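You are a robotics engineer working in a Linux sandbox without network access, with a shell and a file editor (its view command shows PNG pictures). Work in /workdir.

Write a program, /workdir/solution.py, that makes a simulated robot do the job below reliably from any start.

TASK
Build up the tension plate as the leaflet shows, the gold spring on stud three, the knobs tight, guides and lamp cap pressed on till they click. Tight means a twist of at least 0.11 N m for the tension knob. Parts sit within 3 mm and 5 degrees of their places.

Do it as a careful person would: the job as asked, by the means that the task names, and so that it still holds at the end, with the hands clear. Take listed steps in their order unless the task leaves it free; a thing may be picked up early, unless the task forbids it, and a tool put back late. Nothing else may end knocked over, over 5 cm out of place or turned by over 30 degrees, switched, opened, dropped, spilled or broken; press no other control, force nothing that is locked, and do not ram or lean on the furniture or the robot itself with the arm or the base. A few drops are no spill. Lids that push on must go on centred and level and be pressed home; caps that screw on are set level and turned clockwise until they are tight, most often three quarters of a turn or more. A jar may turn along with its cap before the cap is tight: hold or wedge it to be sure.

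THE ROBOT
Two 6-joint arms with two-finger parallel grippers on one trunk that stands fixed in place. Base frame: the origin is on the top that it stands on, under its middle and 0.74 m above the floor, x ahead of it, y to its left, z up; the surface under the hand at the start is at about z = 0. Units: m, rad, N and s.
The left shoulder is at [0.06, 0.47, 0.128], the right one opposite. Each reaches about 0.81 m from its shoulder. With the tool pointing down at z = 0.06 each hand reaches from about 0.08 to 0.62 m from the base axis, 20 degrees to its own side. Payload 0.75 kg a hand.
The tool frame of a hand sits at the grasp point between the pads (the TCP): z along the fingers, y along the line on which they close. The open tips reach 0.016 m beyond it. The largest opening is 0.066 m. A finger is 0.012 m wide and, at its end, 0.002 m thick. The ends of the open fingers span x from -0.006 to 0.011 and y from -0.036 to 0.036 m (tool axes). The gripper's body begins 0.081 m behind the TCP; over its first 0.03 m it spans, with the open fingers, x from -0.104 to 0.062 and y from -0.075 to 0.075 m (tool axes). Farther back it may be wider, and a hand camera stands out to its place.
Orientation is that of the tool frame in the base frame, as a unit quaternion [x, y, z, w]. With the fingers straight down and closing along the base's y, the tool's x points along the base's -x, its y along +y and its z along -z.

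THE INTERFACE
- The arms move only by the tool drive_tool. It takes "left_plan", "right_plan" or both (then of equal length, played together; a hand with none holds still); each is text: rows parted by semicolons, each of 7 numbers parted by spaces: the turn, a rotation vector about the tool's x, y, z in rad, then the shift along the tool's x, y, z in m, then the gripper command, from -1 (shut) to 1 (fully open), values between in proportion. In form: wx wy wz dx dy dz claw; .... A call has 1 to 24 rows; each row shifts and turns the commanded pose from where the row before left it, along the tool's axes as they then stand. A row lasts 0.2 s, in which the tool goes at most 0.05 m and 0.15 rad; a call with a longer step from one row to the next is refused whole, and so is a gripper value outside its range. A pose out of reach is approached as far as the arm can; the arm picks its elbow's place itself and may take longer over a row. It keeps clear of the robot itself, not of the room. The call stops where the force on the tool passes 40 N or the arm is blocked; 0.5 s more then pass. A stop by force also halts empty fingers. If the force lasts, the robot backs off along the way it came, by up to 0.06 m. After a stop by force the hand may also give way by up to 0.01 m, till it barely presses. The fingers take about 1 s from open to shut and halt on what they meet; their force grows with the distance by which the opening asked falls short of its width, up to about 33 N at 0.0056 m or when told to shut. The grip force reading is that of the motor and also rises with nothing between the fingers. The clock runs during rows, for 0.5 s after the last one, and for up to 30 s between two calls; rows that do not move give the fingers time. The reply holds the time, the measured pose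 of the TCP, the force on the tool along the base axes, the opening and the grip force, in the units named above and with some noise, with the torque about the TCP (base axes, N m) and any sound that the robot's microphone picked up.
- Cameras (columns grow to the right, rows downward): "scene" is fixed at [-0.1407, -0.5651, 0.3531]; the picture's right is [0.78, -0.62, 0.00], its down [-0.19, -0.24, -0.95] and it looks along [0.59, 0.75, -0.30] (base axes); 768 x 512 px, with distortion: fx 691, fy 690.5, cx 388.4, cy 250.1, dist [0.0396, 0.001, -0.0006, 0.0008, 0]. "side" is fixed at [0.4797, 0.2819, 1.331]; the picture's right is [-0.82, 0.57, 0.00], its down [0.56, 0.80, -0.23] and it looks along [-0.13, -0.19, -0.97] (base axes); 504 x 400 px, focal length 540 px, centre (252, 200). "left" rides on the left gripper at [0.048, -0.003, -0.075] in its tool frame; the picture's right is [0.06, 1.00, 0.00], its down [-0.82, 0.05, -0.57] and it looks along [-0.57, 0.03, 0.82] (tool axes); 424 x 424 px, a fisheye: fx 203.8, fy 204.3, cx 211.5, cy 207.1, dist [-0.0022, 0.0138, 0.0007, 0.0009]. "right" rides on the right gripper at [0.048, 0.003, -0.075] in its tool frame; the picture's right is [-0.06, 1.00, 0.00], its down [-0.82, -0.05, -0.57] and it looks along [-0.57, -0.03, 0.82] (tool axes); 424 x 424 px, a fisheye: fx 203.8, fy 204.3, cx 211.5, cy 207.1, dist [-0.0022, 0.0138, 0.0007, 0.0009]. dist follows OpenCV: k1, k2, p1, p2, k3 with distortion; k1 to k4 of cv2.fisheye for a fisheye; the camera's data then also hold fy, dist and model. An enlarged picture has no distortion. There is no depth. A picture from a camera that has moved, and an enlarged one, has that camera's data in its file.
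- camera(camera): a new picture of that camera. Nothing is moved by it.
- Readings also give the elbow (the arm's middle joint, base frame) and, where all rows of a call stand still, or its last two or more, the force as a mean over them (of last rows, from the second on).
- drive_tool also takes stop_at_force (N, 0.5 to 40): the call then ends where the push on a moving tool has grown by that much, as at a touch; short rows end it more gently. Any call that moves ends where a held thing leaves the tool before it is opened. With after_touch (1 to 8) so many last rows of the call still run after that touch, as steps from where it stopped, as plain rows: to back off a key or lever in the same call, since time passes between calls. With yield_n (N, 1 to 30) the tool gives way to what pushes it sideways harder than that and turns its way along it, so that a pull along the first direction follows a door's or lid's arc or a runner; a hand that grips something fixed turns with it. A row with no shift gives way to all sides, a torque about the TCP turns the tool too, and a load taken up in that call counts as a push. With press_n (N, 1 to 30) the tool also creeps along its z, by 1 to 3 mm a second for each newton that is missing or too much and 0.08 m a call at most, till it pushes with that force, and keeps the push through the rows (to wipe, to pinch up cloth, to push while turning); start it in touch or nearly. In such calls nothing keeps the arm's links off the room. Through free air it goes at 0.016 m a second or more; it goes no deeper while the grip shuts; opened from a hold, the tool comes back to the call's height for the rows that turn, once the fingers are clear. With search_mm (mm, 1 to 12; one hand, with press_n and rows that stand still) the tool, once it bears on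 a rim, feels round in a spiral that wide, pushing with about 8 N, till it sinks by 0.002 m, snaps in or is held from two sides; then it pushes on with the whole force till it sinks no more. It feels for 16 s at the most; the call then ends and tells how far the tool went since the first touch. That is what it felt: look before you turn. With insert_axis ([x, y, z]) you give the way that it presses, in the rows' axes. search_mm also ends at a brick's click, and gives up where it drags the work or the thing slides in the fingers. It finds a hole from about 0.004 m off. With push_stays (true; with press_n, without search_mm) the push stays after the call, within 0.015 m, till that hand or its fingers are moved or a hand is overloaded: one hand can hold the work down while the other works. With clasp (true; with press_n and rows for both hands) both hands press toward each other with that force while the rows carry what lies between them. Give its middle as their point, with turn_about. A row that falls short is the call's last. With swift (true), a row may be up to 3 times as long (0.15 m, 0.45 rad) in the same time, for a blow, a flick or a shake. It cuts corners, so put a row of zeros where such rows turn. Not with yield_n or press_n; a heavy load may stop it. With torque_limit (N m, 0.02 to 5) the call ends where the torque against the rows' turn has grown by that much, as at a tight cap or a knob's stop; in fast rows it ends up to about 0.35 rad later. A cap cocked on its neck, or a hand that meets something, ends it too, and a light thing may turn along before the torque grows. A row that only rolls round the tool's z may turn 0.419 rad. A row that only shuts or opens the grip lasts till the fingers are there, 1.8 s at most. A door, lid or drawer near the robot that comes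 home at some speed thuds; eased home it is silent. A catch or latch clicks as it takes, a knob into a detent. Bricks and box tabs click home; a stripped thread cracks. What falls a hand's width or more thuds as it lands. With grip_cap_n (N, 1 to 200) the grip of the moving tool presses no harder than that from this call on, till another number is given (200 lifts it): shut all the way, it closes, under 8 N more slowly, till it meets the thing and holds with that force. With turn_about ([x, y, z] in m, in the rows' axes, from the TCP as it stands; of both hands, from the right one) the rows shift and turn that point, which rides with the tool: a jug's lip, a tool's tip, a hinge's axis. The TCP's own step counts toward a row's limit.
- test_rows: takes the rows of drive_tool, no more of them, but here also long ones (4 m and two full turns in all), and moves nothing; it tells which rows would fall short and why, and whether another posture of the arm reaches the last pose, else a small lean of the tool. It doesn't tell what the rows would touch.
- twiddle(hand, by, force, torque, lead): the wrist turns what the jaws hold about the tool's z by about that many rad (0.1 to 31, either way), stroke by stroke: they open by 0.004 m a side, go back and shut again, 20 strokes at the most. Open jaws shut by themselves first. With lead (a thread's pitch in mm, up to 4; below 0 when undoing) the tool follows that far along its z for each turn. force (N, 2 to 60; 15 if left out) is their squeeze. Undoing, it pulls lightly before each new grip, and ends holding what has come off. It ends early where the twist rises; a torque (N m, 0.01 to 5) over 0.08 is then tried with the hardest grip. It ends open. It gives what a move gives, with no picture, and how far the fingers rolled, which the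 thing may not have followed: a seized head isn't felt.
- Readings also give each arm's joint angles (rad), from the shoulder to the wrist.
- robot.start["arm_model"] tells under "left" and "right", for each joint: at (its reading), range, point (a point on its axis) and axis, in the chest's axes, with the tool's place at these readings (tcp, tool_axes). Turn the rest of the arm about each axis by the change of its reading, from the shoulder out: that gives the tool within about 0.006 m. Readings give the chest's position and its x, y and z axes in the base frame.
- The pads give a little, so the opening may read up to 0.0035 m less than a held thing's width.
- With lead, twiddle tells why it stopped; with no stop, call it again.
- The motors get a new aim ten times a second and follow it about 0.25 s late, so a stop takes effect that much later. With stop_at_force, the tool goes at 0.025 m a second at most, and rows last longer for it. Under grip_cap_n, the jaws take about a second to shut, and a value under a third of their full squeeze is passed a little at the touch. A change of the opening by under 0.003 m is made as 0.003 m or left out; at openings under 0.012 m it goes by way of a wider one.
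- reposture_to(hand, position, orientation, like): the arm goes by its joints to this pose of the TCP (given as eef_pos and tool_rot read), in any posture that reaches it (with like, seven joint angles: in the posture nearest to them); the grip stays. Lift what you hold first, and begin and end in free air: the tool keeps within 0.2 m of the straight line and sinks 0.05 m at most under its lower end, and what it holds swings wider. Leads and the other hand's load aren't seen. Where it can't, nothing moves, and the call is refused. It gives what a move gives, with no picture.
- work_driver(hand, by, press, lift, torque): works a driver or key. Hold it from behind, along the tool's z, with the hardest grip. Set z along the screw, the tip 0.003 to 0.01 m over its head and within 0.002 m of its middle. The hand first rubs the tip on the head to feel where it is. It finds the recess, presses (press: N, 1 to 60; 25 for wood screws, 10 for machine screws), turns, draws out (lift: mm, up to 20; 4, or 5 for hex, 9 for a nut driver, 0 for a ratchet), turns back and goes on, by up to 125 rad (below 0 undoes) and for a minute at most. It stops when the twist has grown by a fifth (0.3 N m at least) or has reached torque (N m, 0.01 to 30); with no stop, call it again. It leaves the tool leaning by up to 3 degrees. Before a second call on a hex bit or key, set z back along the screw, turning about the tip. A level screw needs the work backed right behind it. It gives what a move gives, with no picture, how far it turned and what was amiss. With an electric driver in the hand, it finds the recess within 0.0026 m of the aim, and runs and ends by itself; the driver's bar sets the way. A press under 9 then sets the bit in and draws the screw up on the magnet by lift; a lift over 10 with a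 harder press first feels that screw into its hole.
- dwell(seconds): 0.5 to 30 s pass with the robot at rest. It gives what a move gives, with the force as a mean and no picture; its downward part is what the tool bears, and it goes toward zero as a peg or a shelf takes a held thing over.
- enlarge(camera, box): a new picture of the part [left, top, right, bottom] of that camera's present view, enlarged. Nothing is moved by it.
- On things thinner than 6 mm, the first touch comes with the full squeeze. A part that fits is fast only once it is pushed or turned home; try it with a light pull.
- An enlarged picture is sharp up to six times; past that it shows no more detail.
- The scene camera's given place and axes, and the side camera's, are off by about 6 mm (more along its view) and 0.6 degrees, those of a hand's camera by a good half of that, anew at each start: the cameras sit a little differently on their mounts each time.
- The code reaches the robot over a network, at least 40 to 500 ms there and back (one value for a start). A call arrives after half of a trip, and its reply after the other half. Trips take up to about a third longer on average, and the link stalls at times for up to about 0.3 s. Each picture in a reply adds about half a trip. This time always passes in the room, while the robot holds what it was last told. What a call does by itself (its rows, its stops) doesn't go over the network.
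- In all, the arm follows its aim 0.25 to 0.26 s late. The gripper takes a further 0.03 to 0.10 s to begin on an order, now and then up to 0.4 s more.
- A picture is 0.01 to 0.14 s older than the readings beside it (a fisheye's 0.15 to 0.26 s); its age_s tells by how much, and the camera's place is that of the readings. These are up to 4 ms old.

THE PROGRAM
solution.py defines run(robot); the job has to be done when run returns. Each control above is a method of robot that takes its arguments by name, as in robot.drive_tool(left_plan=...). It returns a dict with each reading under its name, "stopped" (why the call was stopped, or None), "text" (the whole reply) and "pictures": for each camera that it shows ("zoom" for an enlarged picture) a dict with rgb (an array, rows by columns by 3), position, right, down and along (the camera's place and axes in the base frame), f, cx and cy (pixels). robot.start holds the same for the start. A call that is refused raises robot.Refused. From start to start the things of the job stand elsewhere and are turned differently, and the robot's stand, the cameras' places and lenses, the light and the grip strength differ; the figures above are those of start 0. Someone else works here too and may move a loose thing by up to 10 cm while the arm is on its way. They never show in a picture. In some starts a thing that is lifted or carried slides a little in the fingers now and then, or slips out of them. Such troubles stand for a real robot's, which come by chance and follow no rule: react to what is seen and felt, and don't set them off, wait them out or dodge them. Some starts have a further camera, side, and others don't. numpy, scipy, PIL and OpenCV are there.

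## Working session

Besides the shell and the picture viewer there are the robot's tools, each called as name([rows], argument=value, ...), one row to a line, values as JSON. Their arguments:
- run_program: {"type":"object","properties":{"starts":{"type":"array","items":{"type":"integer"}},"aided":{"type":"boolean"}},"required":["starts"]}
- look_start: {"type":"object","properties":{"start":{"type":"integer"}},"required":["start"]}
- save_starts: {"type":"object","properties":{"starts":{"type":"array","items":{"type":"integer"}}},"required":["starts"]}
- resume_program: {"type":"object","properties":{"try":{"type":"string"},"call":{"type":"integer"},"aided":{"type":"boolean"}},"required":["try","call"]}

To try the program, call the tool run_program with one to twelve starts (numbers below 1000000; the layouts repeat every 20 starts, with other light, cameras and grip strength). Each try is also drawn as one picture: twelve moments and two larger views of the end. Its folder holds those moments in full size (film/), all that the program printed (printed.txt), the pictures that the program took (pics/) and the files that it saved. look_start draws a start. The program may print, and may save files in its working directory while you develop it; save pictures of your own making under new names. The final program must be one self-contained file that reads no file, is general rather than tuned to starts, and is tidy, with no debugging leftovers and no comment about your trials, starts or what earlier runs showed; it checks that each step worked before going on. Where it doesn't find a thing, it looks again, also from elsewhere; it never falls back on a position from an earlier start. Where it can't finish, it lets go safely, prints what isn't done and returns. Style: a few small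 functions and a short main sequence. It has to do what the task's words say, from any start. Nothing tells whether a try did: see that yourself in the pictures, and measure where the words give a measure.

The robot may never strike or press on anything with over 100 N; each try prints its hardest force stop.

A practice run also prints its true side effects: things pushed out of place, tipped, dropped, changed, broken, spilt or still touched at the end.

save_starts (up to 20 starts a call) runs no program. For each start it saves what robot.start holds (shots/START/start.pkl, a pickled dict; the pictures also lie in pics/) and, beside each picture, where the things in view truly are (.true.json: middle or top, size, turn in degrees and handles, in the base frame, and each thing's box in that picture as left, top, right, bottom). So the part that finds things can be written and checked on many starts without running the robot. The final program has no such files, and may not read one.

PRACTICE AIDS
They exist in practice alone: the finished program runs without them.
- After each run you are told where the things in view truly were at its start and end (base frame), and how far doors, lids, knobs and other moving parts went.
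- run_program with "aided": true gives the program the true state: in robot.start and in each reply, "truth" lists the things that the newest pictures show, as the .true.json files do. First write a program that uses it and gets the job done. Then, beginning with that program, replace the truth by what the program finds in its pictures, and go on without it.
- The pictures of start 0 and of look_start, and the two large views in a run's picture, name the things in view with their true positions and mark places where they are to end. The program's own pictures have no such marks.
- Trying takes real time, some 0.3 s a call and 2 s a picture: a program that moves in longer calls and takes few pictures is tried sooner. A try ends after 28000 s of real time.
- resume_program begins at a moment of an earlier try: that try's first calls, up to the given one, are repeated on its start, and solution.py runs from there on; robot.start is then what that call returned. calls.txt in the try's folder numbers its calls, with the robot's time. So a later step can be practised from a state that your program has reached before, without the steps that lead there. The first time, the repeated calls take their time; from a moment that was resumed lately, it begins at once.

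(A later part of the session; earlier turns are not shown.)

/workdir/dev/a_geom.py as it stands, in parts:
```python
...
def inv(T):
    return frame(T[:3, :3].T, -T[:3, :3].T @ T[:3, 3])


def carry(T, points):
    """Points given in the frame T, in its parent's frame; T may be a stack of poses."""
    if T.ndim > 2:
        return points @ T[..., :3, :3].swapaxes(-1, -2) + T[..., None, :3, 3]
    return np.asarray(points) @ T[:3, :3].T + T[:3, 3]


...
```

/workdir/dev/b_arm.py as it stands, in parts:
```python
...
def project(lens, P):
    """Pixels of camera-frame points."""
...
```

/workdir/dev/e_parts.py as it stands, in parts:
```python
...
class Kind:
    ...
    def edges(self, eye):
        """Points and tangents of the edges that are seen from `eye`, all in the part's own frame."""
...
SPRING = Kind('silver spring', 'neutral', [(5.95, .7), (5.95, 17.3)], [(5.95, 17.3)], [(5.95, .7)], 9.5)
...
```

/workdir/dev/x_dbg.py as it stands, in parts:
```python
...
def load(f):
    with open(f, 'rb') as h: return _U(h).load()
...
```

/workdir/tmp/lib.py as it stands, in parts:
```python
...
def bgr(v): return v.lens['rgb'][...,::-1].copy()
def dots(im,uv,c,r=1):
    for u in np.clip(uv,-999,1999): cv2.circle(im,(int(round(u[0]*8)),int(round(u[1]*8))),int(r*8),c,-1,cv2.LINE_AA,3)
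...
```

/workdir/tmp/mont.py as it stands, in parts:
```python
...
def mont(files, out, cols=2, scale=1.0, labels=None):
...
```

```bash
cd /workdir && cat dev/h_job.py dev/x_dbg.py; cat tmp/lib.py tmp/s2.py tmp/mont.py
```

```text
# ---------------------------------------------------------------- the job

# A step puts a part on a site of the plate. Heights above the plate: foot is where the part's lower end comes to rest
# when it is set on, gate where that end meets the stud or hole, floor the lowest that the fingertips may go.
Step = namedtuple('Step', 'name kind site foot gate floor')
STEPS = [Step(f'{kind.name} on stud {n + 1}', kind, STUDS[n], foot, STUD_HEIGHT, floor)
         for kinds, foot, floor in (([WASHER] * 3, 0, .0008), ([DISC] * 3, .004, .0008), ([SEAT] * 3, .012, .0128),
                                    ([SPRING, SPRING, GOLD], .014, .0215), ([KNOB] * 3, .038, 0))
         for n, kind in enumerate(kinds)]
STEPS += [Step(f'{GUIDE.name} in hole {n + 1}', GUIDE, HOLES[n], -.01, 0, .001) for n in range(3)]
STEPS += [Step(CAP.name, CAP, LAMP, 0, .01, .001)]
THREAD, PITCH = .006, .001  # how far a knob goes down its stud, in all and by one turn
STROKE = 5.4                # how far the wrist turns a knob at a time


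def above(bench, step, height):
    """The pose at this height over the step's site."""
    return bench.plate @ frame(p=step.site + UP * height)


def fetch(bench, step):
    """Get a part for this step into the hand that will fit it, by way of the bench or the other hand if need be."""
    kind, goal = step.kind, above(bench, step, step.foot)
    near = goal[:3, 3]
    for relays in range(3):
        pose = find(bench, kind, near)
        take, put = grip_costs(bench, kind, pose), grip_costs(bench, kind, goal) + POOR_VIEW
        way, stage = route(bench, take, put, pose[2, 2] > .7), None
        dbg(' route', round(way.cost, 1), way.picker.side, DEGREES[way.grip], way.fitter.side, DEGREES[way.pitch], 'least', round(take.min() + put.min(), 1))
        if way.cost > take.min() + put.min() + RELAY_COST + 3 + 10 * relays:
            spots = free_spots(bench.use(bench.arms[take.min(1).argmin()]))
            way, stage = min([(way, None)] + relay(bench, kind, pose, take, put, spots), key=lambda option: option[0].cost)
            dbg(' relay', len(spots), round(way.cost, 1), way.picker.side, way.grip // 72, DEGREES[way.grip % 72], stage is not None and stage[:3, 2:].T.ravel())
        if way.cost == np.inf:
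            break
        pick(bench, way.picker, kind, pose, way.grip)
        if stage is None:
            if way.fitter is not way.picker:
                hand_over(way.picker, way.fitter, kind, way.pitch)
            return way.fitter
        set_down(bench, way.picker, kind, stage)
        near = stage[:3, 3]
    raise Trouble(f'the {kind.name} is out of reach')


def feel_foot(arm, gate):
    """Touch down beside the opening. The height of the touch tells how far the part is along the camera's line of
    sight, which a picture does not."""
    foot = arm.load[:3, 3]
    arm.close_in(foot, gate + .0045 * arm.pose[:3, 1], (11, 7, 4, 2), 8)
    arm.creep(4, -UP)
    held = arm.pose @ arm.load
    error, sight = held[2, 3] - gate[2], held[:3, 3] - (arm.pose @ arm.mount)[:3, 3]
    dbg('   felt', (held[:3, 3] - gate) * 1e3, extra(arm))
    if abs(error) < .003:
        arm.load = inv(arm.pose) @ frame(p=-sight * error / sight[2]) @ held
    arm.withdraw(UP * .016)


def lower(bench, arm, step):
    """Lower the held part onto its stud or into its hole, feeling for the way in if need be. Tells whether it is in."""
    gate, down = above(bench, step, step.gate)[:3, 3], -bench.plate[:3, 2]
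    shallow = step.kind in (KNOB, GUIDE)
    if shallow:
        feel_foot(arm, gate)
    foot = arm.load[:3, 3]
    fingers = lowest_tip(arm.pose, step.kind.opening) - carry(arm.pose, foot)[2]
    depth = step.gate - max(step.foot + .0008, step.floor - fingers)
    gaps = [-mm for mm in (2, 5, 9, 16, 24, 31, 36) if mm < depth * 1000 - 2] + [-depth * 1000] * 2
    arm.close_in(foot, gate, (11, 8, 6, 4, 2, 1), way=down)
    dbg('   gate', (carry(arm.pose, foot) - gate) * 1e3, 'tilt', (arm.pose @ arm.load)[:2, 2] * 57)
    for search in range(2):
        if search:
            arm.creep(6, down, search_mm=3)
            dbg('   search', (carry(arm.pose, foot) - gate) * 1e3, extra(arm))
        if not (shallow and search):
            arm.close_in(foot, gate, gaps, 8, down)
        dbg('   down', (carry(arm.pose, foot) - gate) * 1e3, 'of', round(depth * 1e3, 1), arm.reading('ft_force'), arm.reply['stopped'] and 'STOP')
        if (carry(arm.pose, foot) - gate) @ down > (.002 if shallow else .005):
            return True
    return False


def insert(bench, arm, step):
    """Bring the held part to its site, set it on and let go."""
    def options(height):
        return above(bench, step, height) @ SPINS @ inv(arm.load)

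    over = options(step.gate + .016)
    cost = bench.cost(arm, options(step.foot)) + bench.cost(arm, over)
    spin = (cost + 8 * np.maximum(.8 - rim_in_view(arm, bench.plate, over), 0)).argmin()
    if cost[spin] == np.inf:
        raise Trouble(f'the {step.kind.name} can not be brought to its place')
    dbg('  insert', arm.side, 'cost', round(cost[spin], 1), 'stretch', round(np.linalg.norm(arm.wrist(over[spin])), 3), 'lean', round(np.degrees(lean(over[spin]))))
    bench.use(arm).travel(options(.06)[spin])
    refit_plate(bench, arm)
    for attempt in range(3):
        if step.gate < .03 or attempt:
            arm.move(options(step.gate + .018)[spin])
            refit_plate(bench, arm)
        check_load(arm, step.kind, .05 if attempt else .015)
        free = arm.wrench
        if lower(bench, arm, step):
            if arm.wrench[2] - free[2] > 4:
                arm.bear(0, arm.load[:3, 3], free)
            return release(arm, step.kind)
        arm.withdraw(UP * .02)
    raise Trouble(f'the {step.kind.name} would not go on')


def inspect(bench, step):
    """How far above the step's foot height its part sits, or None if it isn't there."""
    kind = step.kind
    place = above(bench, step, step.foot + kind.height / 2)[:3, 3]
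    arm, T = bench.pivot(place, .095, 1.3, 10)
    views = look_twice(arm, T, place, lambda: refit_plate(bench, arm))
    pose = above(bench, step, step.foot)
    seen, share = match_part(views, kind, [pose], np.array([.002, .002, .008]))
    dbg('  inspect', kind.name, arm.side, gap(pose, seen) * [1e3, 1e3, 1e3, 57, 57, 57], round(share, 2))
    dbg_save('inspect', (views, kind, pose, seen))
    return gap(pose, seen)[2] if share > .25 else None


def pull_tight(arm):
    """Turn the knob on with the full grip, a little at a time; tells whether the twist grew to well over 0.11 N m."""
    arm.must(arm.roll(.1))
    friction, twists = max(arm.wrench[5], .03), [0.]
    arm.set_jaws(0)
    while min(twists[-2:]) < .17 and len(twists) < (24 if max(twists) > .07 else 7):
        arm.must(arm.roll(.05))
        twists.append(arm.wrench[5] - friction)
    dbg('   twist', round(friction, 2), np.array(twists))
    return min(twists[-2:]) >= .17


def centre_on_knob(arm, goal):
    """Bring the open fingers round the knob, with the wrist's axis on its stud."""
    axis = UP * GRIP[2]
    miss = carry(arm.pose, axis) - goal
    if np.hypot(*miss[:2]) > .002 or abs(miss[2]) > .003:
        if miss[2] < .01:
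            arm.withdraw(UP * .014)
        arm.close_in(axis, goal, (20, 12, 8, 5, 2, 0, 0), 12)
        dbg('    centred', miss * 1e3, (carry(arm.pose, axis) - goal) * 1e3)
        if carry(arm.pose, axis)[2] > goal[2] + .005:
            raise Trouble('the fingers do not get round the knob')


def tighten(bench, step, rise):
    """Screw the knob down stroke by stroke with a light grip, and pull it tight once it gets stiff."""
    arm, T = bench.pivot(above(bench, step, step.foot + KNOB.hold)[:3, 3], GRIP[2], STROKE / 2, 100)
    dbg('  tighten', arm.side, 'lean', round(np.degrees(lean(T)), 1), 'stretch', round(np.linalg.norm(arm.wrist(T)), 3))
    arm.claw = KNOB.opening / .033 - 1
    arm.travel(raised(T, .035))
    refit_plate(bench, arm)
    middle, stiff = arm.read[5], False
    for stroke in range(20):
        arm.must(arm.roll((middle - arm.read[5]) * arm.mirror[5] - STROKE / 2))
        centre_on_knob(arm, above(bench, step, step.foot + KNOB.hold + max(rise, -THREAD))[:3, 3])
        if stiff and pull_tight(arm):
            return release(arm, KNOB)
        if not .018 < arm.set_jaws(0, 12) < .028:
            raise Trouble('the knob is not on its stud')
        wound, span = arm.read[5], (middle - arm.read[5]) * arm.mirror[5] + STROKE / 2
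        stiff = arm.roll(span, .3, span * PITCH / 2 / np.pi, torque_limit=.12) or rise < -THREAD - .001
        rise -= abs(arm.read[5] - wound) * PITCH / 2 / np.pi
        dbg('   stroke', stroke, 'rise', round(rise * 1e3, 1), 'q6', round(arm.read[5], 2), arm.wrench, arm.reading('opening'), str(stiff)[:70])
        arm.set_jaws(KNOB.opening)
    raise Trouble('the knob does not get tight')


def press_home(bench, step):
    """Press on the part's top with the shut fingers, harder and harder until it clicks. Tells whether it did."""
    def top():
        return above(bench, step, step.foot + step.kind.height)[:3, 3]

    poses = frame(p=top()) @ SPINS @ PITCHES[:, None] @ frame(p=-GRIP)
    arm = bench.use(min(bench.arms, key=lambda arm: (bench.cost(arm, poses) + 20 * lean(poses)).min()))
    arm.claw = -1.
    arm.travel(raised(bench.easiest(arm, poses, 20 * lean(poses)), .035))
    refit_plate(bench, arm)
    arm.close_in(GRIP, top(), (22, 16, 12), 10)
    free, clicks = arm.wrench, arm.clicks
    arm.close_in(GRIP, top(), (9, 7, 5, 3, 1, -1), 5)
    dbg('   top', arm.side, 'lean', round(np.degrees(lean(arm.pose))), (carry(arm.pose, GRIP) - top()) * 1e3, arm.wrench - free)
    for force in (8, 13, 18, 23, 28, 32, 35):
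        if arm.clicks > clicks or carry(arm.pose, GRIP)[2] < top()[2] - .004:
            break
        arm.bear(force, GRIP, free)
        dbg('   press', force, (carry(arm.pose, GRIP) - top()) * 1e3, arm.wrench - free, extra(arm))
    arm.bear(0, GRIP, free)
    arm.withdraw(UP * .05)
    return arm.clicks > clicks


def fasten(bench, step, rise):
    """Make a part fast that has been set on and sits this far above its foot height, and see that it is."""
    if step.kind is KNOB:
        tighten(bench, step, rise)
        rise = inspect(bench, step)
        done = rise is not None and rise + THREAD < .002
    elif step.kind in (GUIDE, CAP):
        clicked = press_home(bench, step)
        rise = inspect(bench, step)
        done = rise is not None and rise < (.0025 if clicked else .0007)
    else:
        done = rise < .0028
    if not done:
        raise Trouble(f'the {step.kind.name} does not sit home')


def clear_hands(bench, kind):
    """Take both hands off the work; one that still holds a part keeps it."""
    for arm in bench.arms:
        if arm.reading('opening') < .002:
            arm.load = None
    for arm in sorted(bench.arms, key=lambda arm: arm.load is not None):
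        if arm.load is None:
            arm.set_jaws(max(kind.opening, arm.reading('opening')))
        if arm.pose[2, 3] < SAFE or arm.load is None:
            arm.withdraw(.05 * (UP if arm.pose[2, 3] < SAFE else -arm.pose[:3, 2]))
        if arm.load is None:
            arm.park()


def recover(bench, step):
    """Get back to a known state after trouble. Gives an arm that can go on with the part it holds, if there is one."""
    clear_hands(bench, step.kind)
    holder = next((arm for arm in bench.arms if arm.load is not None), None)
    moved = follow_plate(bench, bench.use(holder or bench.arms[0]))
    if holder and moved < .005:
        put_away(bench, holder, step.kind)
    return holder if moved >= .005 else None


def carry_out(robot, bench, step):
    """Do one step, starting over from whatever state it is in when something goes wrong. Tells whether it is done."""
    set_on = False
    for attempt in range(7):
        try:
            arm = recover(bench, step) if attempt else None
            rise = inspect(bench, step) if set_on and not arm else None
            if rise is None:
                arm, set_on = arm or fetch(bench, step), True
                insert(bench, arm, step)
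                rise = inspect(bench, step)
            if rise is None:
                raise Trouble(f'the {step.kind.name} is not in its place')
            fasten(bench, step, rise)
            return True
        except (Trouble, robot.Refused) as trouble:
            print(f'{step.name}: {trouble}')
            dbg('TROUBLE', step.name, trouble)
    return False


def prepare(bench):
    """Find the plate and the parts, and calibrate both arms on the plate."""
    views = []
    for arm in bench.arms:
        arm.park()
    for arm in bench.arms[::-1]:
        views += sweep(bench.use(arm))
        if arm.mount is arm.given_mount:
            raise Trouble('the fingertips could not be seen')
    calibration = Calibration(bench.arms, find_plate(bench, views))
    for arm in bench.arms:
        calibration.extend(bench.use(arm))
    bench.plate = calibration.plate
    note_parts(bench, views)
    note_trays(bench)
    dbg_save('sweep', views)
    dbg('plate', bench.plate[:3, 3] * 1e3, 'heading', round(np.degrees(heading(bench.plate)), 1), 'tilt', bench.plate[:2, 2] * 57, 'misfit', np.square(calibration.misses(calibration.x)).sum(1).round())
    dbg('parts', len(bench.loose), [(k.name, p[:2] * 1e3) for k, p in bench.loose if k in (GUIDE, CAP)], {k.name: sum(k is j for j, _ in bench.loose) for k, _ in bench.loose})




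# ---- development only
import pickle, time, os
np.set_printoptions(precision=2, suppress=True, linewidth=200)
class Counting:
    def __init__(s, robot): s._r = robot; s.start = robot.start; s.Refused = robot.Refused; s.n = 0; s.log = []
    def __getattr__(s, name):
        if name.startswith('_'): raise AttributeError(name)
        f = getattr(s._r, name)
        def call(**kw):
            r = f(**kw); s.n += 1
            s.log.append((s.n, name, kw, {k: v for k, v in r.items() if k != 'pictures'}))
            return r
        return call
    def __getstate__(s): return {'n': s.n, 'start': s.start, 'log': []}
    def __setstate__(s, d): s.__dict__.update(d)
def _vget(s):
    d = dict(s.__dict__); d.pop('rgb'); return d
def _vset(s, d):
    s.__dict__.update(d); s.rgb = cv2.GaussianBlur(s.lens['rgb'].astype(np.float32), (0, 0), .6)
View.__getstate__ = _vget; View.__setstate__ = _vset
class _P(pickle.Pickler):
    def persistent_id(s, o):
        if isinstance(o, type) and o.__name__ in ('View', 'Arm', 'Calibration', 'Counting', 'Bench', 'Step'): return o.__name__
        if type(o).__name__ == 'Kind': return [k for k, v in globals().items() if v is o and k.isupper()][0]
class _U(pickle.Unpickler):
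    def persistent_load(s, n): return globals()[n]
def save(o, f):
    with open(f, 'wb') as h: _P(h).dump(o)
def load(f):
    with open(f, 'rb') as h: return _U(h).load()
def fix_white(D):
    for a in D['arms']:
        if hasattr(a,'white'): continue
        cs=[]
        for v in D['views']:
            if v.arm is not a: continue
            r,ok=v.plan(D['cal'].plate,np.arange(-.1,.1,.005),np.arange(-.05,.05,.005)); ok&=r.max(2)>90
            if ok.sum()>100: cs.append(np.median(r[ok],0))
        a.white=np.median(cs,0)
def box(p,w): return p+np.array([[x,y,z] for x in(-w,w) for y in(-w,w) for z in(-w/2,w/2)])*[1,1,1]
def say(a,tag): dbg(tag,a.reply['t'],'tips',carry(a.pose,GRIP)*1e3,'F',a.reading('ft_force'),'open',a.reading('opening'),'grip',a.reading('grasp_force'),extra(a))

_R = [None]
def dbg(*a):
    r = _R[0]
    print(f'[{r.n} {next((l[3]["t"] for l in r.log[::-1] if "t" in l[3]), 0):.0f}]' if r is not None and r.log else '', *a, file=open('dbg.txt', 'a'))
def old_bench(robot, f):
    D = load(f); fix_white(D); b = Bench.__new__(Bench); b.arms = D['arms']; b.plate = D['cal'].plate; b.loose = []
    for a in b.arms: a.robot = robot; a.load = None; a.clicks = 0; a.mirror = np.array([-a.sign, 1, 1, -a.sign, 1, -a.sign])
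    note_parts(b, D['views'])
    return b
def wake(robot, f):
    b = load(f)
    for a in b.arms: a.robot = robot
    return b
def keep(bench):
    import copy
    b = copy.copy(bench); b.__dict__.pop('debug', None); b.__dict__.pop('views', None); b.__dict__.pop('calibration', None)
    save(b, f'state{_R[0].n}.pkl')

def extra(a): return [l for l in a.reply['text'].split('\n') if not l.startswith(('left', 'right', 'chest', 't:', 'stops so', 'truth'))]

import copy
_S = []
def _freeze(o):
    if isinstance(o, View):
        v = View.__new__(View); v.__dict__.update(o.__dict__); v.arm = copy.copy(o.arm); v.arm.robot = None; v.arm.reply = None
        v.arm.lens = {k: x for k, x in v.arm.lens.items() if k != 'rgb'}; v.rgb = None
        return v
    return type(o)(map(_freeze, o)) if type(o) in (list, tuple) else o
def dbg_save(tag, o):
    if _R[0] is not None: _S.append((_R[0].n, tag, _freeze(o)))
def dump(robot):
    pickle.dump(robot.log, open('log.pkl', 'wb')); save(_S, 'seen.pkl')
import sys,glob; sys.path+=['/workdir/tmp']
for _f in sorted(glob.glob('/workdir/dev/[a-h]_*.py'))+['/workdir/dev/x_dbg.py']: exec(compile(open(_f).read(),_f,'exec'))
from mont import mont
def bgr(v): return v.lens['rgb'][...,::-1].copy()
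def dots(im,uv,c,r=1):
    for u in np.clip(uv,-999,1999): cv2.circle(im,(int(round(u[0]*8)),int(round(u[1]*8))),int(r*8),c,-1,cv2.LINE_AA,3)
def fix_white(D):
    for a in D['arms']:
        if hasattr(a,'white'): continue
        cs=[]
        for v in D['views']:
            if v.arm is not a: continue
            r,ok=v.plan(D['cal'].plate,np.arange(-.1,.1,.005),np.arange(-.05,.05,.005)); ok&=r.max(2)>90
            if ok.sum()>100: cs.append(np.median(r[ok],0))
        a.white=np.median(cs,0)
exec(open('tmp/lib.py').read())
S=load(sys.argv[1]+'/seen.pkl'); lo,hi=int(sys.argv[2]),int(sys.argv[3])
ims=[]
def draw(view,kind,poses,n):
    im=bgr(view)
    for P,c in zip(poses,((255,0,0),(0,255,0))):
        T=inv(view.eye)@P
        pts,_=kind.edges(inv(T)[:3,3]); dots(im,project(view.lens,carry(T,pts)),c,.8)
    cv2.putText(im,str(n),(5,20),0,.7,(0,0,255),2); ims.append(cv2.resize(im,(424,424)))
for n,tag,d in S:
    if not lo<=n<=hi or (len(sys.argv)>4 and tag not in sys.argv[4]): continue
    if tag=='offer':
        for v in d[0]: draw(v,d[1],d[2:],n)
    if tag in('grasp','load','inspect'): draw(d[0],d[1],d[2:],f'{n} {tag}')
c=4 if len(ims)>3 else len(ims)
M=np.vstack([np.hstack([i for i in (ims+[ims[0]*0]*8)[k:k+c]]) for k in range(0,len(ims),c)])
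cv2.imwrite('tmp/o.png',M if len(ims)<13 else cv2.resize(M,None,fx=.75,fy=.75,interpolation=cv2.INTER_AREA))
import sys, cv2, numpy as np
def mont(files, out, cols=2, scale=1.0, labels=None):
    ims=[]
    for i,f in enumerate(files):
        im=cv2.imread(f) if isinstance(f,str) else f
        if im is None: continue
        if scale!=1: im=cv2.resize(im,None,fx=scale,fy=scale,interpolation=cv2.INTER_AREA if scale<1 else cv2.INTER_CUBIC)
        im=im.copy()
        lab = labels[i] if labels else (f[-28:] if isinstance(f,str) else str(i))
        cv2.putText(im,str(lab),(4,14),cv2.FONT_HERSHEY_SIMPLEX,0.45,(0,255,255),1)
        ims.append(im)
    h=max(i.shape[0] for i in ims); w=max(i.shape[1] for i in ims)
    rows=(len(ims)+cols-1)//cols
    M=np.zeros((rows*h,cols*w,3),np.uint8)
    for k,im in enumerate(ims):
        M[k//cols*h:k//cols*h+im.shape[0],k%cols*w:k%cols*w+im.shape[1]]=im
    cv2.imwrite(out,M)
if __name__=='__main__':
    mont(sys.argv[4:],sys.argv[1],int(sys.argv[2]),float(sys.argv[3]))
```

```bash
cd /workdir && for s in 0 3 7 8 9 11 15 16; do echo == $s; grep -E 'twist|press|felt|search|inspect|TROUBLE|FAILED' runs/029_start$s/dbg.txt | cut -c1-220 | grep -vE 'press (8|13|18) ' ; done | cut -c1-190 | head -230
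```

```text
== 0
[87 237] parts 22 [('thread guide', array([200.25, -56.02])), ('thread guide', array([170.46, -99.39])), ('thread guide', array([229.1 , -19.05])), ('lamp cap', array([ 206.38, -148.38]))] {
[87 237] STEP felt washer on stud 1
[95 254]   inspect felt washer left [ 0.19  0.23  2.05  0.13  0.37 -0.  ] 0.04
[100 267] measured felt washer spot [275.61 272.63  20.  ] foot [274.05 272.57  25.68] axis [ 0. -0.  1.] [0.81]
[111 282]    load felt washer [ 4.32 -0.11 12.68] change [ 0.57 -0.11  0.13 -0.36  0.52  0.  ] 0.8 0.025
[116 296]    load felt washer [ 4.22 -0.16 12.84] change [ 0.11 -0.05 -0.16 -0.08 -0.26  0.  ] 0.76 0.025
[135 326]   inspect felt washer left [-0.79 -0.33  0.16 -0.15 -0.05 -0.  ] 0.76
[135 326] DONE felt washer on stud 1 real 249 cpu 17
[142 338]   inspect tension disc left [ 1.57  2.52 -3.85  0.64  0.02 -0.  ] 0.12
[184 413]   inspect tension disc left [-0.25 -0.31 -0.1  -0.15 -0.29 -0.  ] 0.7
[191 426]   inspect spring seat left [ 1.74  1.89 -3.68  0.39  0.31  0.  ] 0.35
[231 487]   inspect spring seat left [-0.2  -0.1   1.52 -0.6  -0.8  -0.  ] 0.65
[238 500]   inspect silver spring left [ 1.39  2.14  8.99  0.16  0.97 -0.  ] 0.3
[282 587]   inspect silver spring left [ 0.21 -1.93  4.88 -0.11 -1.12  0.  ] 0.35
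[282 587] TROUBLE silver spring on stud 1 the silver spring does not sit home
[299 629]   inspect silver spring left [-0.06 -1.86  4.3   0.44 -1.31  0.  ] 0.26
[299 629] TROUBLE silver spring on stud 1 the silver spring does not sit home
[316 670]   inspect silver spring left [-0.52 -2.21  4.42  0.08 -0.53  0.  ] 0.31
[316 670] TROUBLE silver spring on stud 1 the silver spring does not sit home
[333 712]   inspect silver spring left [ 0.28 -1.97  3.27 -0.33 -0.13 -0.  ] 0.4
[333 712] TROUBLE silver spring on stud 1 the silver spring does not sit home
[350 753]   inspect silver spring left [-0.59 -2.27  4.13  0.09 -0.65 -0.  ] 0.33
[350 753] TROUBLE silver spring on stud 1 the silver spring does not sit home
[367 795]   inspect silver spring left [ 0.09 -1.63  2.91  0.31 -1.31 -0.  ] 0.35
[367 795] TROUBLE silver spring on stud 1 the silver spring does not sit home
[384 836]   inspect silver spring left [ 0.37 -1.84  3.6   0.23 -0.83 -0.  ] 0.34
[384 836] TROUBLE silver spring on stud 1 the silver spring does not sit home
[384 836] FAILED silver spring on stud 1 real 661 cpu 33
== 3
[83 224] parts 21 [('thread guide', array([ 197.42, -256.98])), ('thread guide', array([ 205.5 , -155.86])), ('lamp cap', array([378.84,  26.24])), ('thread guide', array([412.08, -13.13]))]
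[83 224] STEP felt washer on stud 1
[91 243]   inspect felt washer left [0.15 0.52 1.28 0.01 0.   0.  ] 0.02
[96 255] measured felt washer spot [257.09 171.67  20.  ] foot [257.35 170.98  24.61] axis [ 0. -0.  1.] [0.74]
[107 272]    load felt washer [ 3.86  0.4  13.88] change [-0.23  0.41 -0.2  -0.02  0.63 -0.  ] 0.68 0.0248
[112 286]    load felt washer [ 3.81  0.39 13.99] change [ 0.05 -0.   -0.11  0.27 -0.03 -0.  ] 0.7 0.0248
[120 307]    search [ -0.51   1.11 -38.26] ['the left tool went since the first touch: [-0.0013, 0.0037, -0.0378]', 'stopped in row 8 (left hand): it sank and bears again, or is held from tw
[138 336]   inspect felt washer left [ 0.85 -0.52 -0.42  0.24 -0.2  -0.  ] 0.69
[138 336] DONE felt washer on stud 1 real 319 cpu 16
[145 348]   inspect tension disc left [ 1.92  2.42 -8.93  0.28  0.18 -0.  ] 0.07
[185 415]   inspect tension disc left [ 1.28 -0.43 -0.61  0.45  0.13 -0.  ] 0.76
[192 427]   inspect spring seat left [ 0.1  -3.3   4.21  0.48 -0.16 -0.  ] 0.1
[222 486]    search [-0.2   0.04 -9.44] ['the left tool went since the first touch: [-0.0001, 0.0004, -0.0084]', 'stopped in row 8 (left hand): it sank and bears again, or is held from two s
[232 505]   inspect spring seat left [ 0.11  0.22  1.5   0.85 -0.02 -0.  ] 0.6
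[239 517]   inspect silver spring left [ 2.19  2.24  0.95 -0.04  0.51  0.  ] 0.23
[274 589]    search [ -0.54  -3.63 -29.08] ['the right tool went since the first touch: [-0.0007, -0.0051, -0.0246]', 'stopped in row 8 (right hand): it sank and bears again, or is held from
[291 621]   inspect silver spring left [-0.56 -0.97  3.55  0.01  0.84 -0.  ] 0.36
[291 621] TROUBLE silver spring on stud 1 the silver spring does not sit home
[307 658]   inspect silver spring left [-0.72 -1.02  3.13 -0.13  0.89 -0.  ] 0.42
[307 658] TROUBLE silver spring on stud 1 the silver spring does not sit home
[323 696]   inspect silver spring left [-0.72 -0.61  3.15  0.73  0.31  0.  ] 0.36
[323 696] TROUBLE silver spring on stud 1 the silver spring does not sit home
[339 733]   inspect silver spring left [-0.6  -1.05  2.98  0.77  0.86  0.  ] 0.41
[339 733] TROUBLE silver spring on stud 1 the silver spring does not sit home
[355 771]   inspect silver spring left [-0.81 -0.78  2.82  0.21  0.91 -0.  ] 0.4
[355 771] TROUBLE silver spring on stud 1 the silver spring does not sit home
[371 808]   inspect silver spring left [-0.67 -0.76  2.79  0.3   0.37 -0.  ] 0.4
[378 820]   inspect tension knob left [-1.51  0.94 -8.53  0.08 -0.31 -0.  ] 0.12
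[417 913]    felt [ 3.78  1.14 -1.03] []
[427 935]    search [-0.03 -0.2  -4.03] ['the right tool went since the first touch: [0.0008, -0.0015, -0.0029]', 'stopped in row 8 (right hand): it sank and bears again, or is held from two
[438 959]   inspect tension knob left [ 0.82 -0.03 -0.37  0.52  0.41 -0.  ] 0.55
[522 1147]    twist 0.03 [ 0.    0.14 -0.02  0.09  0.13  0.14  0.14  0.15  0.23  0.27]
[531 1164]   inspect tension knob left [ 0.91  0.01 -6.53  0.29  0.24 -0.  ] 0.48
[538 1176]   inspect thread guide left [2.14 1.84 8.16 0.11 0.07 0.  ] 0.05
[588 1285]    felt [-5.39  2.16 -1.11] []
[608 1318]   inspect thread guide left [0.64 0.31 4.02 0.09 1.05 0.  ] 0.71
[627 1351]   inspect thread guide left [ 0.5   0.53 -0.29  1.76  2.35 -0.  ] 0.52
[635 1368]   inspect lamp cap left [ 1.97 -0.52 -9.74  0.1  -0.22 -0.  ] 0.07
[675 1437]   inspect lamp cap left [-1.58  1.58  0.33  0.2   0.29 -0.  ] 0.76
[691 1466]    press 23 [-1.53  1.48 -3.38] [ 0.27 -0.8  19.97 -0.03 -0.08  0.02] ['heard: snap']
[699 1476]   inspect lamp cap left [-1.4   1.14 -1.09  0.12  0.29 -0.  ] 0.76
== 7
[106 281] parts 20 [('lamp cap', array([247.83, 220.36])), ('thread guide', array([437.24, 164.23])), ('thread guide', array([446.78, -34.06])), ('thread guide', array([ 493.83, -153.59]))] 
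[106 281] STEP felt washer on stud 1
[114 299]   inspect felt washer left [-0.22  1.24  4.58  0.    0.    0.  ] 0.01
[119 310] measured felt washer spot [291.33 291.36  20.  ] foot [289.62 290.34  26.  ] axis [ 0. -0.  1.] [0.79]
[129 324]    load felt washer [ 4.25 -0.06 14.82] change [-0.67 -0.04 -0.38 -0.03  0.67  0.  ] 0.78 0.0252
[129 324] TROUBLE felt washer on stud 1 the felt washer can not be brought to its place
[153 386]   inspect felt washer left [ 0.06  0.92  1.87  0.   -0.   -0.  ] 0.01
[158 398] measured felt washer spot [236.01  25.1    9.91] foot [235.98  24.47   5.66] axis [-0. -0.  1.] [0.72]
[169 414]    load felt washer [ 3.81 -0.13 17.64] change [-0.9  -0.11 -0.3   0.18  0.18 -0.  ] 0.76 0.0248
[169 414] TROUBLE felt washer on stud 1 the felt washer can not be brought to its place
[193 475]   inspect felt washer left [ 0.07  0.93  4.1  -0.    0.    0.  ] 0.01
[198 487] measured felt washer spot [234.84  25.78   6.97] foot [235.04  25.75   5.33] axis [ 0. -0.  1.] [0.72]
[209 503]    load felt washer [ 3.98 -0.12 17.4 ] change [-0.06 -0.12 -0.16 -0.24  0.06  0.  ] 0.72 0.0248
[209 503] TROUBLE felt washer on stud 1 the felt washer can not be brought to its place
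[233 564]   inspect felt washer left [ 0.92  0.06  3.95  0.   -0.    0.  ] 0.01
[238 576] measured felt washer spot [234.58  23.6    7.49] foot [234.61  23.54   5.31] axis [-0. -0.  1.] [0.72]
[249 592]    load felt washer [ 3.53 -0.07 17.31] change [-0.1  -0.08 -0.12 -0.13  0.51 -0.  ] 0.68 0.0233
[249 592] TROUBLE felt washer on stud 1 the felt washer can not be brought to its place
[273 652]   inspect felt washer left [ 0.55  0.8   2.48  0.   -0.    0.  ] 0.01
[278 664] measured felt washer spot [234.47  26.51   6.93] foot [234.22  26.33   5.44] axis [-0. -0.  1.] [0.72]
[289 680]    load felt washer [ 3.46 -0.07 17.28] change [-0.2  -0.06 -0.12 -0.16  0.36 -0.  ] 0.71 0.0233
[289 680] TROUBLE felt washer on stud 1 the felt washer can not be brought to its place
[313 742]   inspect felt washer left [ 0.3   0.87  2.18  0.   -0.   -0.  ] 0.01
[318 753] measured felt washer spot [234.98  26.34   7.11] foot [234.71  26.57   5.61] axis [0. 0. 1.] [0.71]
[329 770]    load felt washer [ 3.31 -0.06 17.24] change [-0.18 -0.05 -0.14  0.03  0.29  0.  ] 0.74 0.0233
[329 770] TROUBLE felt washer on stud 1 the felt washer can not be brought to its place
[353 830]   inspect felt washer left [ 1.04  0.58  2.74  0.   -0.01  0.  ] 0.01
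[358 842] measured felt washer spot [234.78  25.51   9.46] foot [234.68  25.68   5.66] axis [ 0. -0.  1.] [0.7]
[369 858]    load felt washer [ 3.13 -0.07 17.06] change [-0.23 -0.07 -0.24 -0.07  0.33  0.  ] 0.74 0.0233
[369 858] TROUBLE felt washer on stud 1 the felt washer can not be brought to its place
[369 858] FAILED felt washer on stud 1 real 915 cpu 32
== 8
[83 229] parts 20 [('thread guide', array([235.93,  94.43])), ('thread guide', array([ 241.13, -339.54])), ('lamp cap', array([155.69, 150.57])), ('thread guide', array([ 504.46, -335.07]))]
[83 229] STEP felt washer on stud 1
[90 242]   inspect felt washer right [-0.35  0.23 -3.06  0.   -0.   -0.  ] 0.02
[96 259] measured felt washer spot [282.68 193.18  20.  ] foot [281.77 190.35  26.58] axis [ 0. -0.  1.] [0.77]
[106 275]    load felt washer [ 1.93  0.48 15.06] change [ 0.43  0.45 -0.07  0.1   0.18 -0.  ] 0.74 0.0252
[111 289]    load felt washer [ 1.88  0.51 15.14] change [ 0.03  0.03 -0.09  0.04  0.1   0.  ] 0.73 0.0252
[121 312]    search [-1.04  0.93 -9.43] ['the left tool went since the first touch: [-0.0025, 0.0033, -0.0095]', 'stopped in row 8 (left hand): it sank and bears again, or is held from two s
[135 341]   inspect felt washer right [ 0.13 -0.47 -0.42 -0.13 -0.01 -0.  ] 0.73
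[135 341] DONE felt washer on stud 1 real 289 cpu 16
[142 354]   inspect tension disc right [ 1.18  2.77 -6.9   0.3   0.07 -0.  ] 0.09
[181 431]   inspect tension disc right [-0.57 -0.83 -0.48 -0.11  0.17 -0.  ] 0.82
[188 444]   inspect spring seat right [ 0.24  1.84 -1.36  0.34 -0.14  0.  ] 0.15
[232 529]   inspect spring seat right [ 0.03 -0.79  0.9   0.08  0.28 -0.  ] 0.68
[239 542]   inspect silver spring right [ 0.49  2.37  7.99 -0.21  0.74  0.  ] 0.21
[282 620]   inspect silver spring right [-0.04 -1.46 -0.91 -0.16  1.41  0.  ] 0.41
[289 633]   inspect tension knob right [ 2.25 -0.51 -7.05 -0.45 -0.39 -0.  ] 0.13
[316 693]    felt [-1.38  3.72 -0.03] []
[326 724]    search [ 0.89  0.56 -4.62] ['the right tool went since the first touch: [-0.0002, 0.0002, -0.0009]']
[335 737]   inspect tension knob right [-0.39 -0.54  0.28 -0.07 -0.16  0.  ] 0.65
[404 907]    twist 0.03 [0.   0.15 0.22 0.2 ]
[413 924]   inspect tension knob right [-0.46 -0.55 -5.65 -0.12 -0.08  0.  ] 0.65
[420 937]   inspect thread guide right [ 1.42  2.74  2.95 -0.23 -0.17 -0.  ] 0.07
[470 1049]    felt [2.53 5.77 2.29] []
[481 1078]    search [ 0.97  0.27 -4.32] ['the right tool went since the first touch: [-0.001, -0.0019, -0.0043]', 'stopped in row 8 (right hand): it sank and bears again, or is held from tw
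[490 1093]   inspect thread guide right [-0.08 -0.64  5.37  0.71  0.61  0.  ] 0.62
[504 1126]    press 23 [-1.78 -1.7  -0.13] [ 0.83  0.67 19.96  0.   -0.09  0.04] ['heard: snap']
[513 1141]   inspect thread guide right [-0.56 -0.58  0.66  0.61 -1.72 -0.  ] 0.56
[521 1160]   inspect lamp cap left [ 1.09 -1.07 -9.88  0.09  0.02  0.  ] 0.08
[588 1305]   inspect lamp cap left [-1.25  0.32  2.77 -0.22 -0.1   0.  ] 0.83
[605 1341]    press 23 [ 0.18  0.79 -1.15] [ 1.44 -0.95 21.83 -0.16  0.02  0.05] []
[606 1343]    press 28 [-0.78  0.72 -1.47] [-0.69 -0.06 29.05 -0.19  0.11 -0.02] ['heard: snap']
[615 1360]   inspect lamp cap left [-1.52  0.16  1.46 -0.26  0.03 -0.  ] 0.8
== 9
[87 223] parts 22 [('thread guide', array([ 328.01, -260.46])), ('lamp cap', array([151.47, -70.57])), ('thread guide', array([ 425.5 , -230.79])), ('thread guide', array([ 491.14, -193.91])
[87 223] STEP felt washer on stud 1
[95 240]   inspect felt washer left [-0.6  -0.76  1.11 -0.02  0.    0.  ] 0.03
[100 251] measured felt washer spot [276.25 289.27  20.  ] foot [275.27 287.86  25.41] axis [ 0.01 -0.    1.  ] [0.84]
[110 264]    load felt washer [ 4.31  0.32 14.21] change [-0.67  0.31 -0.1  -0.34  0.39  0.  ] 0.87 0.0251
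[115 277]    load felt washer [ 4.35  0.33 14.09] change [-0.04  0.    0.11 -0.06 -0.08  0.  ] 0.91 0.0251
[124 297]    search [  0.28  -0.16 -39.63] ['the left tool went since the first touch: [0.0002, 0.0005, -0.0302]', 'stopped in row 8 (left hand): it sank and bears again, or is held from two
[133 312]   inspect felt washer left [-1.13  0.2  -0.62 -0.01 -0.01 -0.  ] 0.8
[133 312] DONE felt washer on stud 1 real 268 cpu 16
[140 323]   inspect tension disc left [-1.71 -3.05 -6.53  0.2   0.21  0.  ] 0.1
[180 381]   inspect tension disc left [-1.02 -0.33 -0.01 -0.03  0.03 -0.  ] 0.78
[187 392]   inspect spring seat left [ 0.26  2.39 -3.08  1.05 -0.46  0.  ] 0.19
[226 447]   inspect spring seat left [-0.9  -0.31 -0.07  0.12  0.18  0.  ] 0.69
[233 458]   inspect silver spring left [-1.41 -3.42  5.26 -0.13 -0.03  0.  ] 0.28
[278 538]   inspect silver spring left [-1.11  1.06  4.15  0.37  0.77  0.  ] 0.29
[278 538] TROUBLE silver spring on stud 1 the silver spring does not sit home
[295 578]   inspect silver spring left [-0.42  0.34  5.92 -1.8  -1.67 -0.  ] 0.36
[295 578] TROUBLE silver spring on stud 1 the silver spring does not sit home
[312 617]   inspect silver spring left [-0.12  0.43  4.99 -1.9  -1.55 -0.  ] 0.32
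[312 617] TROUBLE silver spring on stud 1 the silver spring does not sit home
[329 656]   inspect silver spring left [-0.68  0.65  0.84  0.01 -0.08 -0.  ] 0.47
[336 667]   inspect tension knob left [ 2.33 -0.58 -6.4  -0.72 -0.92  0.  ] 0.17
[370 739]    felt [-3.82  0.79 -0.49] []
[389 767]   inspect tension knob left [-0.61 -0.57  0.54  0.07 -0.01 -0.  ] 0.75
[452 912]    twist 0.05 [0.   0.17 0.17 0.18 0.22]
[461 928]   inspect tension knob left [-0.61 -0.57 -5.29  0.18 -0.   -0.  ] 0.74
[468 938]   inspect thread guide left [ 1.68  2.37 -1.64 -0.12  0.23  0.  ] 0.07
[517 1030]    felt [ 4.42 -2.    0.22] []
[527 1060]    search [ 0.5  -0.78 -5.64] ['the left tool went since the first touch: [0.0003, 0.0014, -0.0058]']
[536 1073]   inspect thread guide left [-0.59 -0.43  4.09  1.75 -0.9   0.01] 0.79
[557 1105]   inspect thread guide left [-0.64 -0.36 -0.51 -0.66 -1.21  0.  ] 0.78
[563 1116]   inspect lamp cap left [ 0.47  2.46 -7.11 -0.05 -0.3   0.  ] 0.08
[625 1237]   inspect lamp cap left [-0.7  -0.25  2.47  0.02 -0.22  0.  ] 0.82
[639 1258]    press 23 [-0.6  -0.29 -1.41] [ 0.64 -0.82 21.79 -0.02 -0.03  0.06] ['heard: snap']
[647 1273]   inspect lamp cap left [-0.48 -0.46  1.    0.13 -0.12  0.  ] 0.84
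== 11
[85 238] parts 21 [('thread guide', array([ 263.57, -155.18])), ('thread guide', array([ 302.4 , -131.38])), ('lamp cap', array([209.03, 307.48])), ('thread guide', array([492.31, 182.92]))]
[85 238] STEP felt washer on stud 1
[92 253]   inspect felt washer left [-0.48  0.34 -3.3   0.    0.01 -0.  ] 0.03
[97 266] measured felt washer spot [284.53 370.48  20.  ] foot [283.5  373.02  24.22] axis [ 0. -0.  1.] [0.77]
[108 283]    load felt washer [ 4.24  0.17 11.49] change [-0.35  0.15 -0.15  0.08  0.24 -0.  ] 0.78 0.0251
[112 293]    load felt washer [ 4.27  0.17 11.43] change [-0.03 -0.    0.06 -0.03  0.21 -0.  ] 0.82 0.0251
[134 327]   inspect felt washer left [ 0.87 -0.22 -0.39  0.14 -0.21 -0.  ] 0.76
[134 327] DONE felt washer on stud 1 real 271 cpu 16
[141 341]   inspect tension disc left [-2.14  1.32 -7.38 -0.21  0.09 -0.  ] 0.1
[182 414]   inspect tension disc left [ 0.55 -0.95 -0.82 -0.13 -0.1  -0.  ] 0.78
[189 427]   inspect spring seat left [-0.53 -0.71  2.4  -0.54 -0.58  0.  ] 0.15
[216 485]    search [  0.83   0.8  -27.94] ['the left tool went since the first touch: [0.0015, 0.0027, -0.0275]', 'stopped in row 8 (left hand): it sank and bears again, or is held from two
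[231 508]   inspect spring seat left [ 0.26 -0.39  0.19  0.03  0.06  0.  ] 0.65
[238 522]   inspect silver spring left [ 2.03 -2.68 10.06  0.22 -0.43  0.  ] 0.21
[281 606]   inspect silver spring left [ 0.51 -0.38  2.7   0.16 -0.11 -0.  ] 0.45
[288 620]   inspect tension knob left [ 0.84  2.55 -5.25  0.39 -0.14  0.  ] 0.17
[317 678]    felt [ 2.69 -4.22 -1.4 ] []
[334 707]   inspect tension knob left [ 0.55 -0.79  0.01 -0.01 -0.07  0.  ] 0.65
[394 871]    twist 0.04 [0.   0.18 0.19]
[403 889]   inspect tension knob left [ 0.44 -0.85 -5.75 -0.03  0.09 -0.  ] 0.69
[410 903]   inspect thread guide left [1.1  0.98 8.46 0.06 0.1  0.  ] 0.02
[489 1097]    felt [-0.95 -4.2   1.4 ] []
[508 1130]   inspect thread guide left [ 0.45 -0.49  4.09  0.68 -0.32  0.  ] 0.81
[520 1152]    press 23 [-0.8   1.12  5.14] [-0.78 -0.41 23.85  0.   -0.03  0.04] []
[521 1154]    press 28 [-1.12  1.28  4.95] [ 0.26 -0.18 24.82 -0.06 -0.19  0.07] []
[522 1156]    press 32 [-1.11  1.14  4.55] [-0.23 -0.73 29.09 -0.03 -0.1   0.  ] []
[523 1158]    press 35 [-1.29  0.77  1.15] [ 4.59 -3.25 25.2  -0.15 -0.33  0.  ] ['heard: snap']
[532 1175]   inspect thread guide left [ 0.63 -0.59 -0.42  0.24 -2.94 -0.01] 0.71
[539 1188]   inspect lamp cap left [ 1.07  0.38 -9.5  -0.14  0.16 -0.  ] 0.06
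[580 1261]   inspect lamp cap left [-0.68 -0.41  1.9   0.13  0.02  0.  ] 0.8
[603 1301]   inspect lamp cap left [-0.83 -0.5   0.74  0.02 -0.03 -0.  ] 0.78
== 15
[86 230] parts 19 [('thread guide', array([ 297.02, -252.11])), ('thread guide', array([429.96, 128.24])), ('thread guide', array([492.16, -61.34])), ('lamp cap', array([503.6 , -99.06]))] {
[86 230] STEP felt washer on stud 1
[93 243]   inspect felt washer left [ 1.3   1.26  2.09  0.01 -0.01 -0.  ] 0.03
[98 254] measured felt washer spot [292.65 279.34  20.  ] foot [291.11 278.56  25.63] axis [ 0.01 -0.    1.  ] [0.81]
[108 268]    load felt washer [ 2.53 -0.14 13.09] change [ 0.41 -0.13 -0.06 -0.22  0.35  0.  ] 0.74 0.0251
[111 271]    load felt washer [ 2.45 -0.11 13.23] change [ 0.08  0.03 -0.14  0.16 -0.03 -0.  ] 0.82 0.0251
[130 299]   inspect felt washer left [ 0.36 -0.57 -0.29 -0.15 -0.29 -0.  ] 0.75
[130 299] DONE felt washer on stud 1 real 223 cpu 16
[137 311]   inspect tension disc left [-2.13  1.54 -8.14 -0.06  0.39  0.  ] 0.09
[177 373]   inspect tension disc left [ 0.31 -1.03 -0.48 -0.06 -0.18 -0.  ] 0.8
[184 384]   inspect spring seat left [-0.22 -1.76  5.37 -0.23  0.02 -0.  ] 0.11
[223 445]   inspect spring seat left [ 0.48 -0.76  0.94 -0.16 -0.33 -0.  ] 0.64
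[230 456]   inspect silver spring left [ 2.26 -2.59 10.37 -0.7   0.76 -0.  ] 0.19
[274 540]   inspect silver spring left [ 0.88  0.85 -2.49 -0.42  0.55  0.  ] 0.41
[281 551]   inspect tension knob left [ 0.68  2.57 -6.07  0.2   0.78 -0.  ] 0.13
[332 653]    felt [-0.69  4.01 -0.35] []
[342 682]    search [ 0.55  0.02 -4.37] ['the left tool went since the first touch: [-0.0001, -0.0001, -0.0006]']
[351 696]   inspect tension knob left [ 0.38 -0.77  0.13 -0.17 -0.05  0.  ] 0.68
[413 848]    twist 0.03 [0.   0.14 0.18 0.22]
[422 864]   inspect tension knob left [ 0.47 -0.57 -5.84 -0.15 -0.    0.  ] 0.71
[429 875]   inspect thread guide left [ 2.14 -2.3   7.37  0.06  0.01  0.  ] 0.06
[510 1059]    felt [-1.6  -4.03 -0.4 ] []
[520 1088]    search [-0.95  0.26 -5.67] ['the left tool went since the first touch: [-0.0035, 0.002, -0.0057]']
[530 1106]   inspect thread guide left [ 0.47 -0.43  4.7   0.56 -2.43 -0.  ] 0.82
[543 1126]    press 23 [-0.59 -1.99  1.41] [ 0.84 -0.89 19.   -0.08 -0.15  0.03] ['heard: snap']
```

```bash
cd /workdir && cat > tmp/s2.py <<'EOF'
exec(open('tmp/lib.py').read())
S=load(sys.argv[1]+'/seen.pkl'); lo,hi=int(sys.argv[2]),int(sys.argv[3])
ims=[]
def draw(view,kind,poses,n):
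    im=bgr(view)
    for P,c in zip(poses,((255,0,0),(0,255,0))):
        T=inv(view.eye)@P
        pts,_=kind.edges(inv(T)[:3,3]); dots(im,project(view.lens,carry(T,pts)),c,.8)
    im=cv2.resize(im,(424,424)); cv2.putText(im,str(n),(5,20),0,.7,(0,0,255),2); ims.append(im)
for n,tag,d in S:
    if not lo<=n<=hi or (len(sys.argv)>4 and tag not in sys.argv[4]): continue
    if tag in('offer','inspect','measure'):
        for v in d[0]: draw(v,d[1],d[2:],f'{n} {tag}')
    if tag=='unseen':
        for v in d[0]: draw(v,d[1],[],f'{n} {tag}')
    if tag in('grasp','load'): draw(d[0],d[1],d[2:],f'{n} {tag}')
c=4 if len(ims)>3 else len(ims)
M=np.vstack([np.hstack([i for i in (ims+[ims[0]*0]*8)[k:k+c]]) for k in range(0,len(ims),c)])
cv2.imwrite('tmp/o.png',M if len(ims)<13 else cv2.resize(M,None,fx=.75,fy=.75,interpolation=cv2.INTER_AREA))
EOF
cat > tmp/sp.py <<'EOF'
exec(open('tmp/lib.py').read())
ims=[]
for s in (0,3,8,9,11,15,16):
    S=load(f'runs/029_start{s}/seen.pkl')
    L=[d for n,t,d in S if t=='inspect' and d[1] is SPRING][:2]
    for d in L:
        for v in d[0]:
            im=bgr(v); h=im.shape[0]; im=im[h//5:-h//5,h//5:-h//5]
            ims.append(cv2.resize(im,(230,230),interpolation=cv2.INTER_AREA))
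mont(ims,'tmp/o.png',4)
EOF
python3 tmp/sp.py
```

```text
(no output)
```

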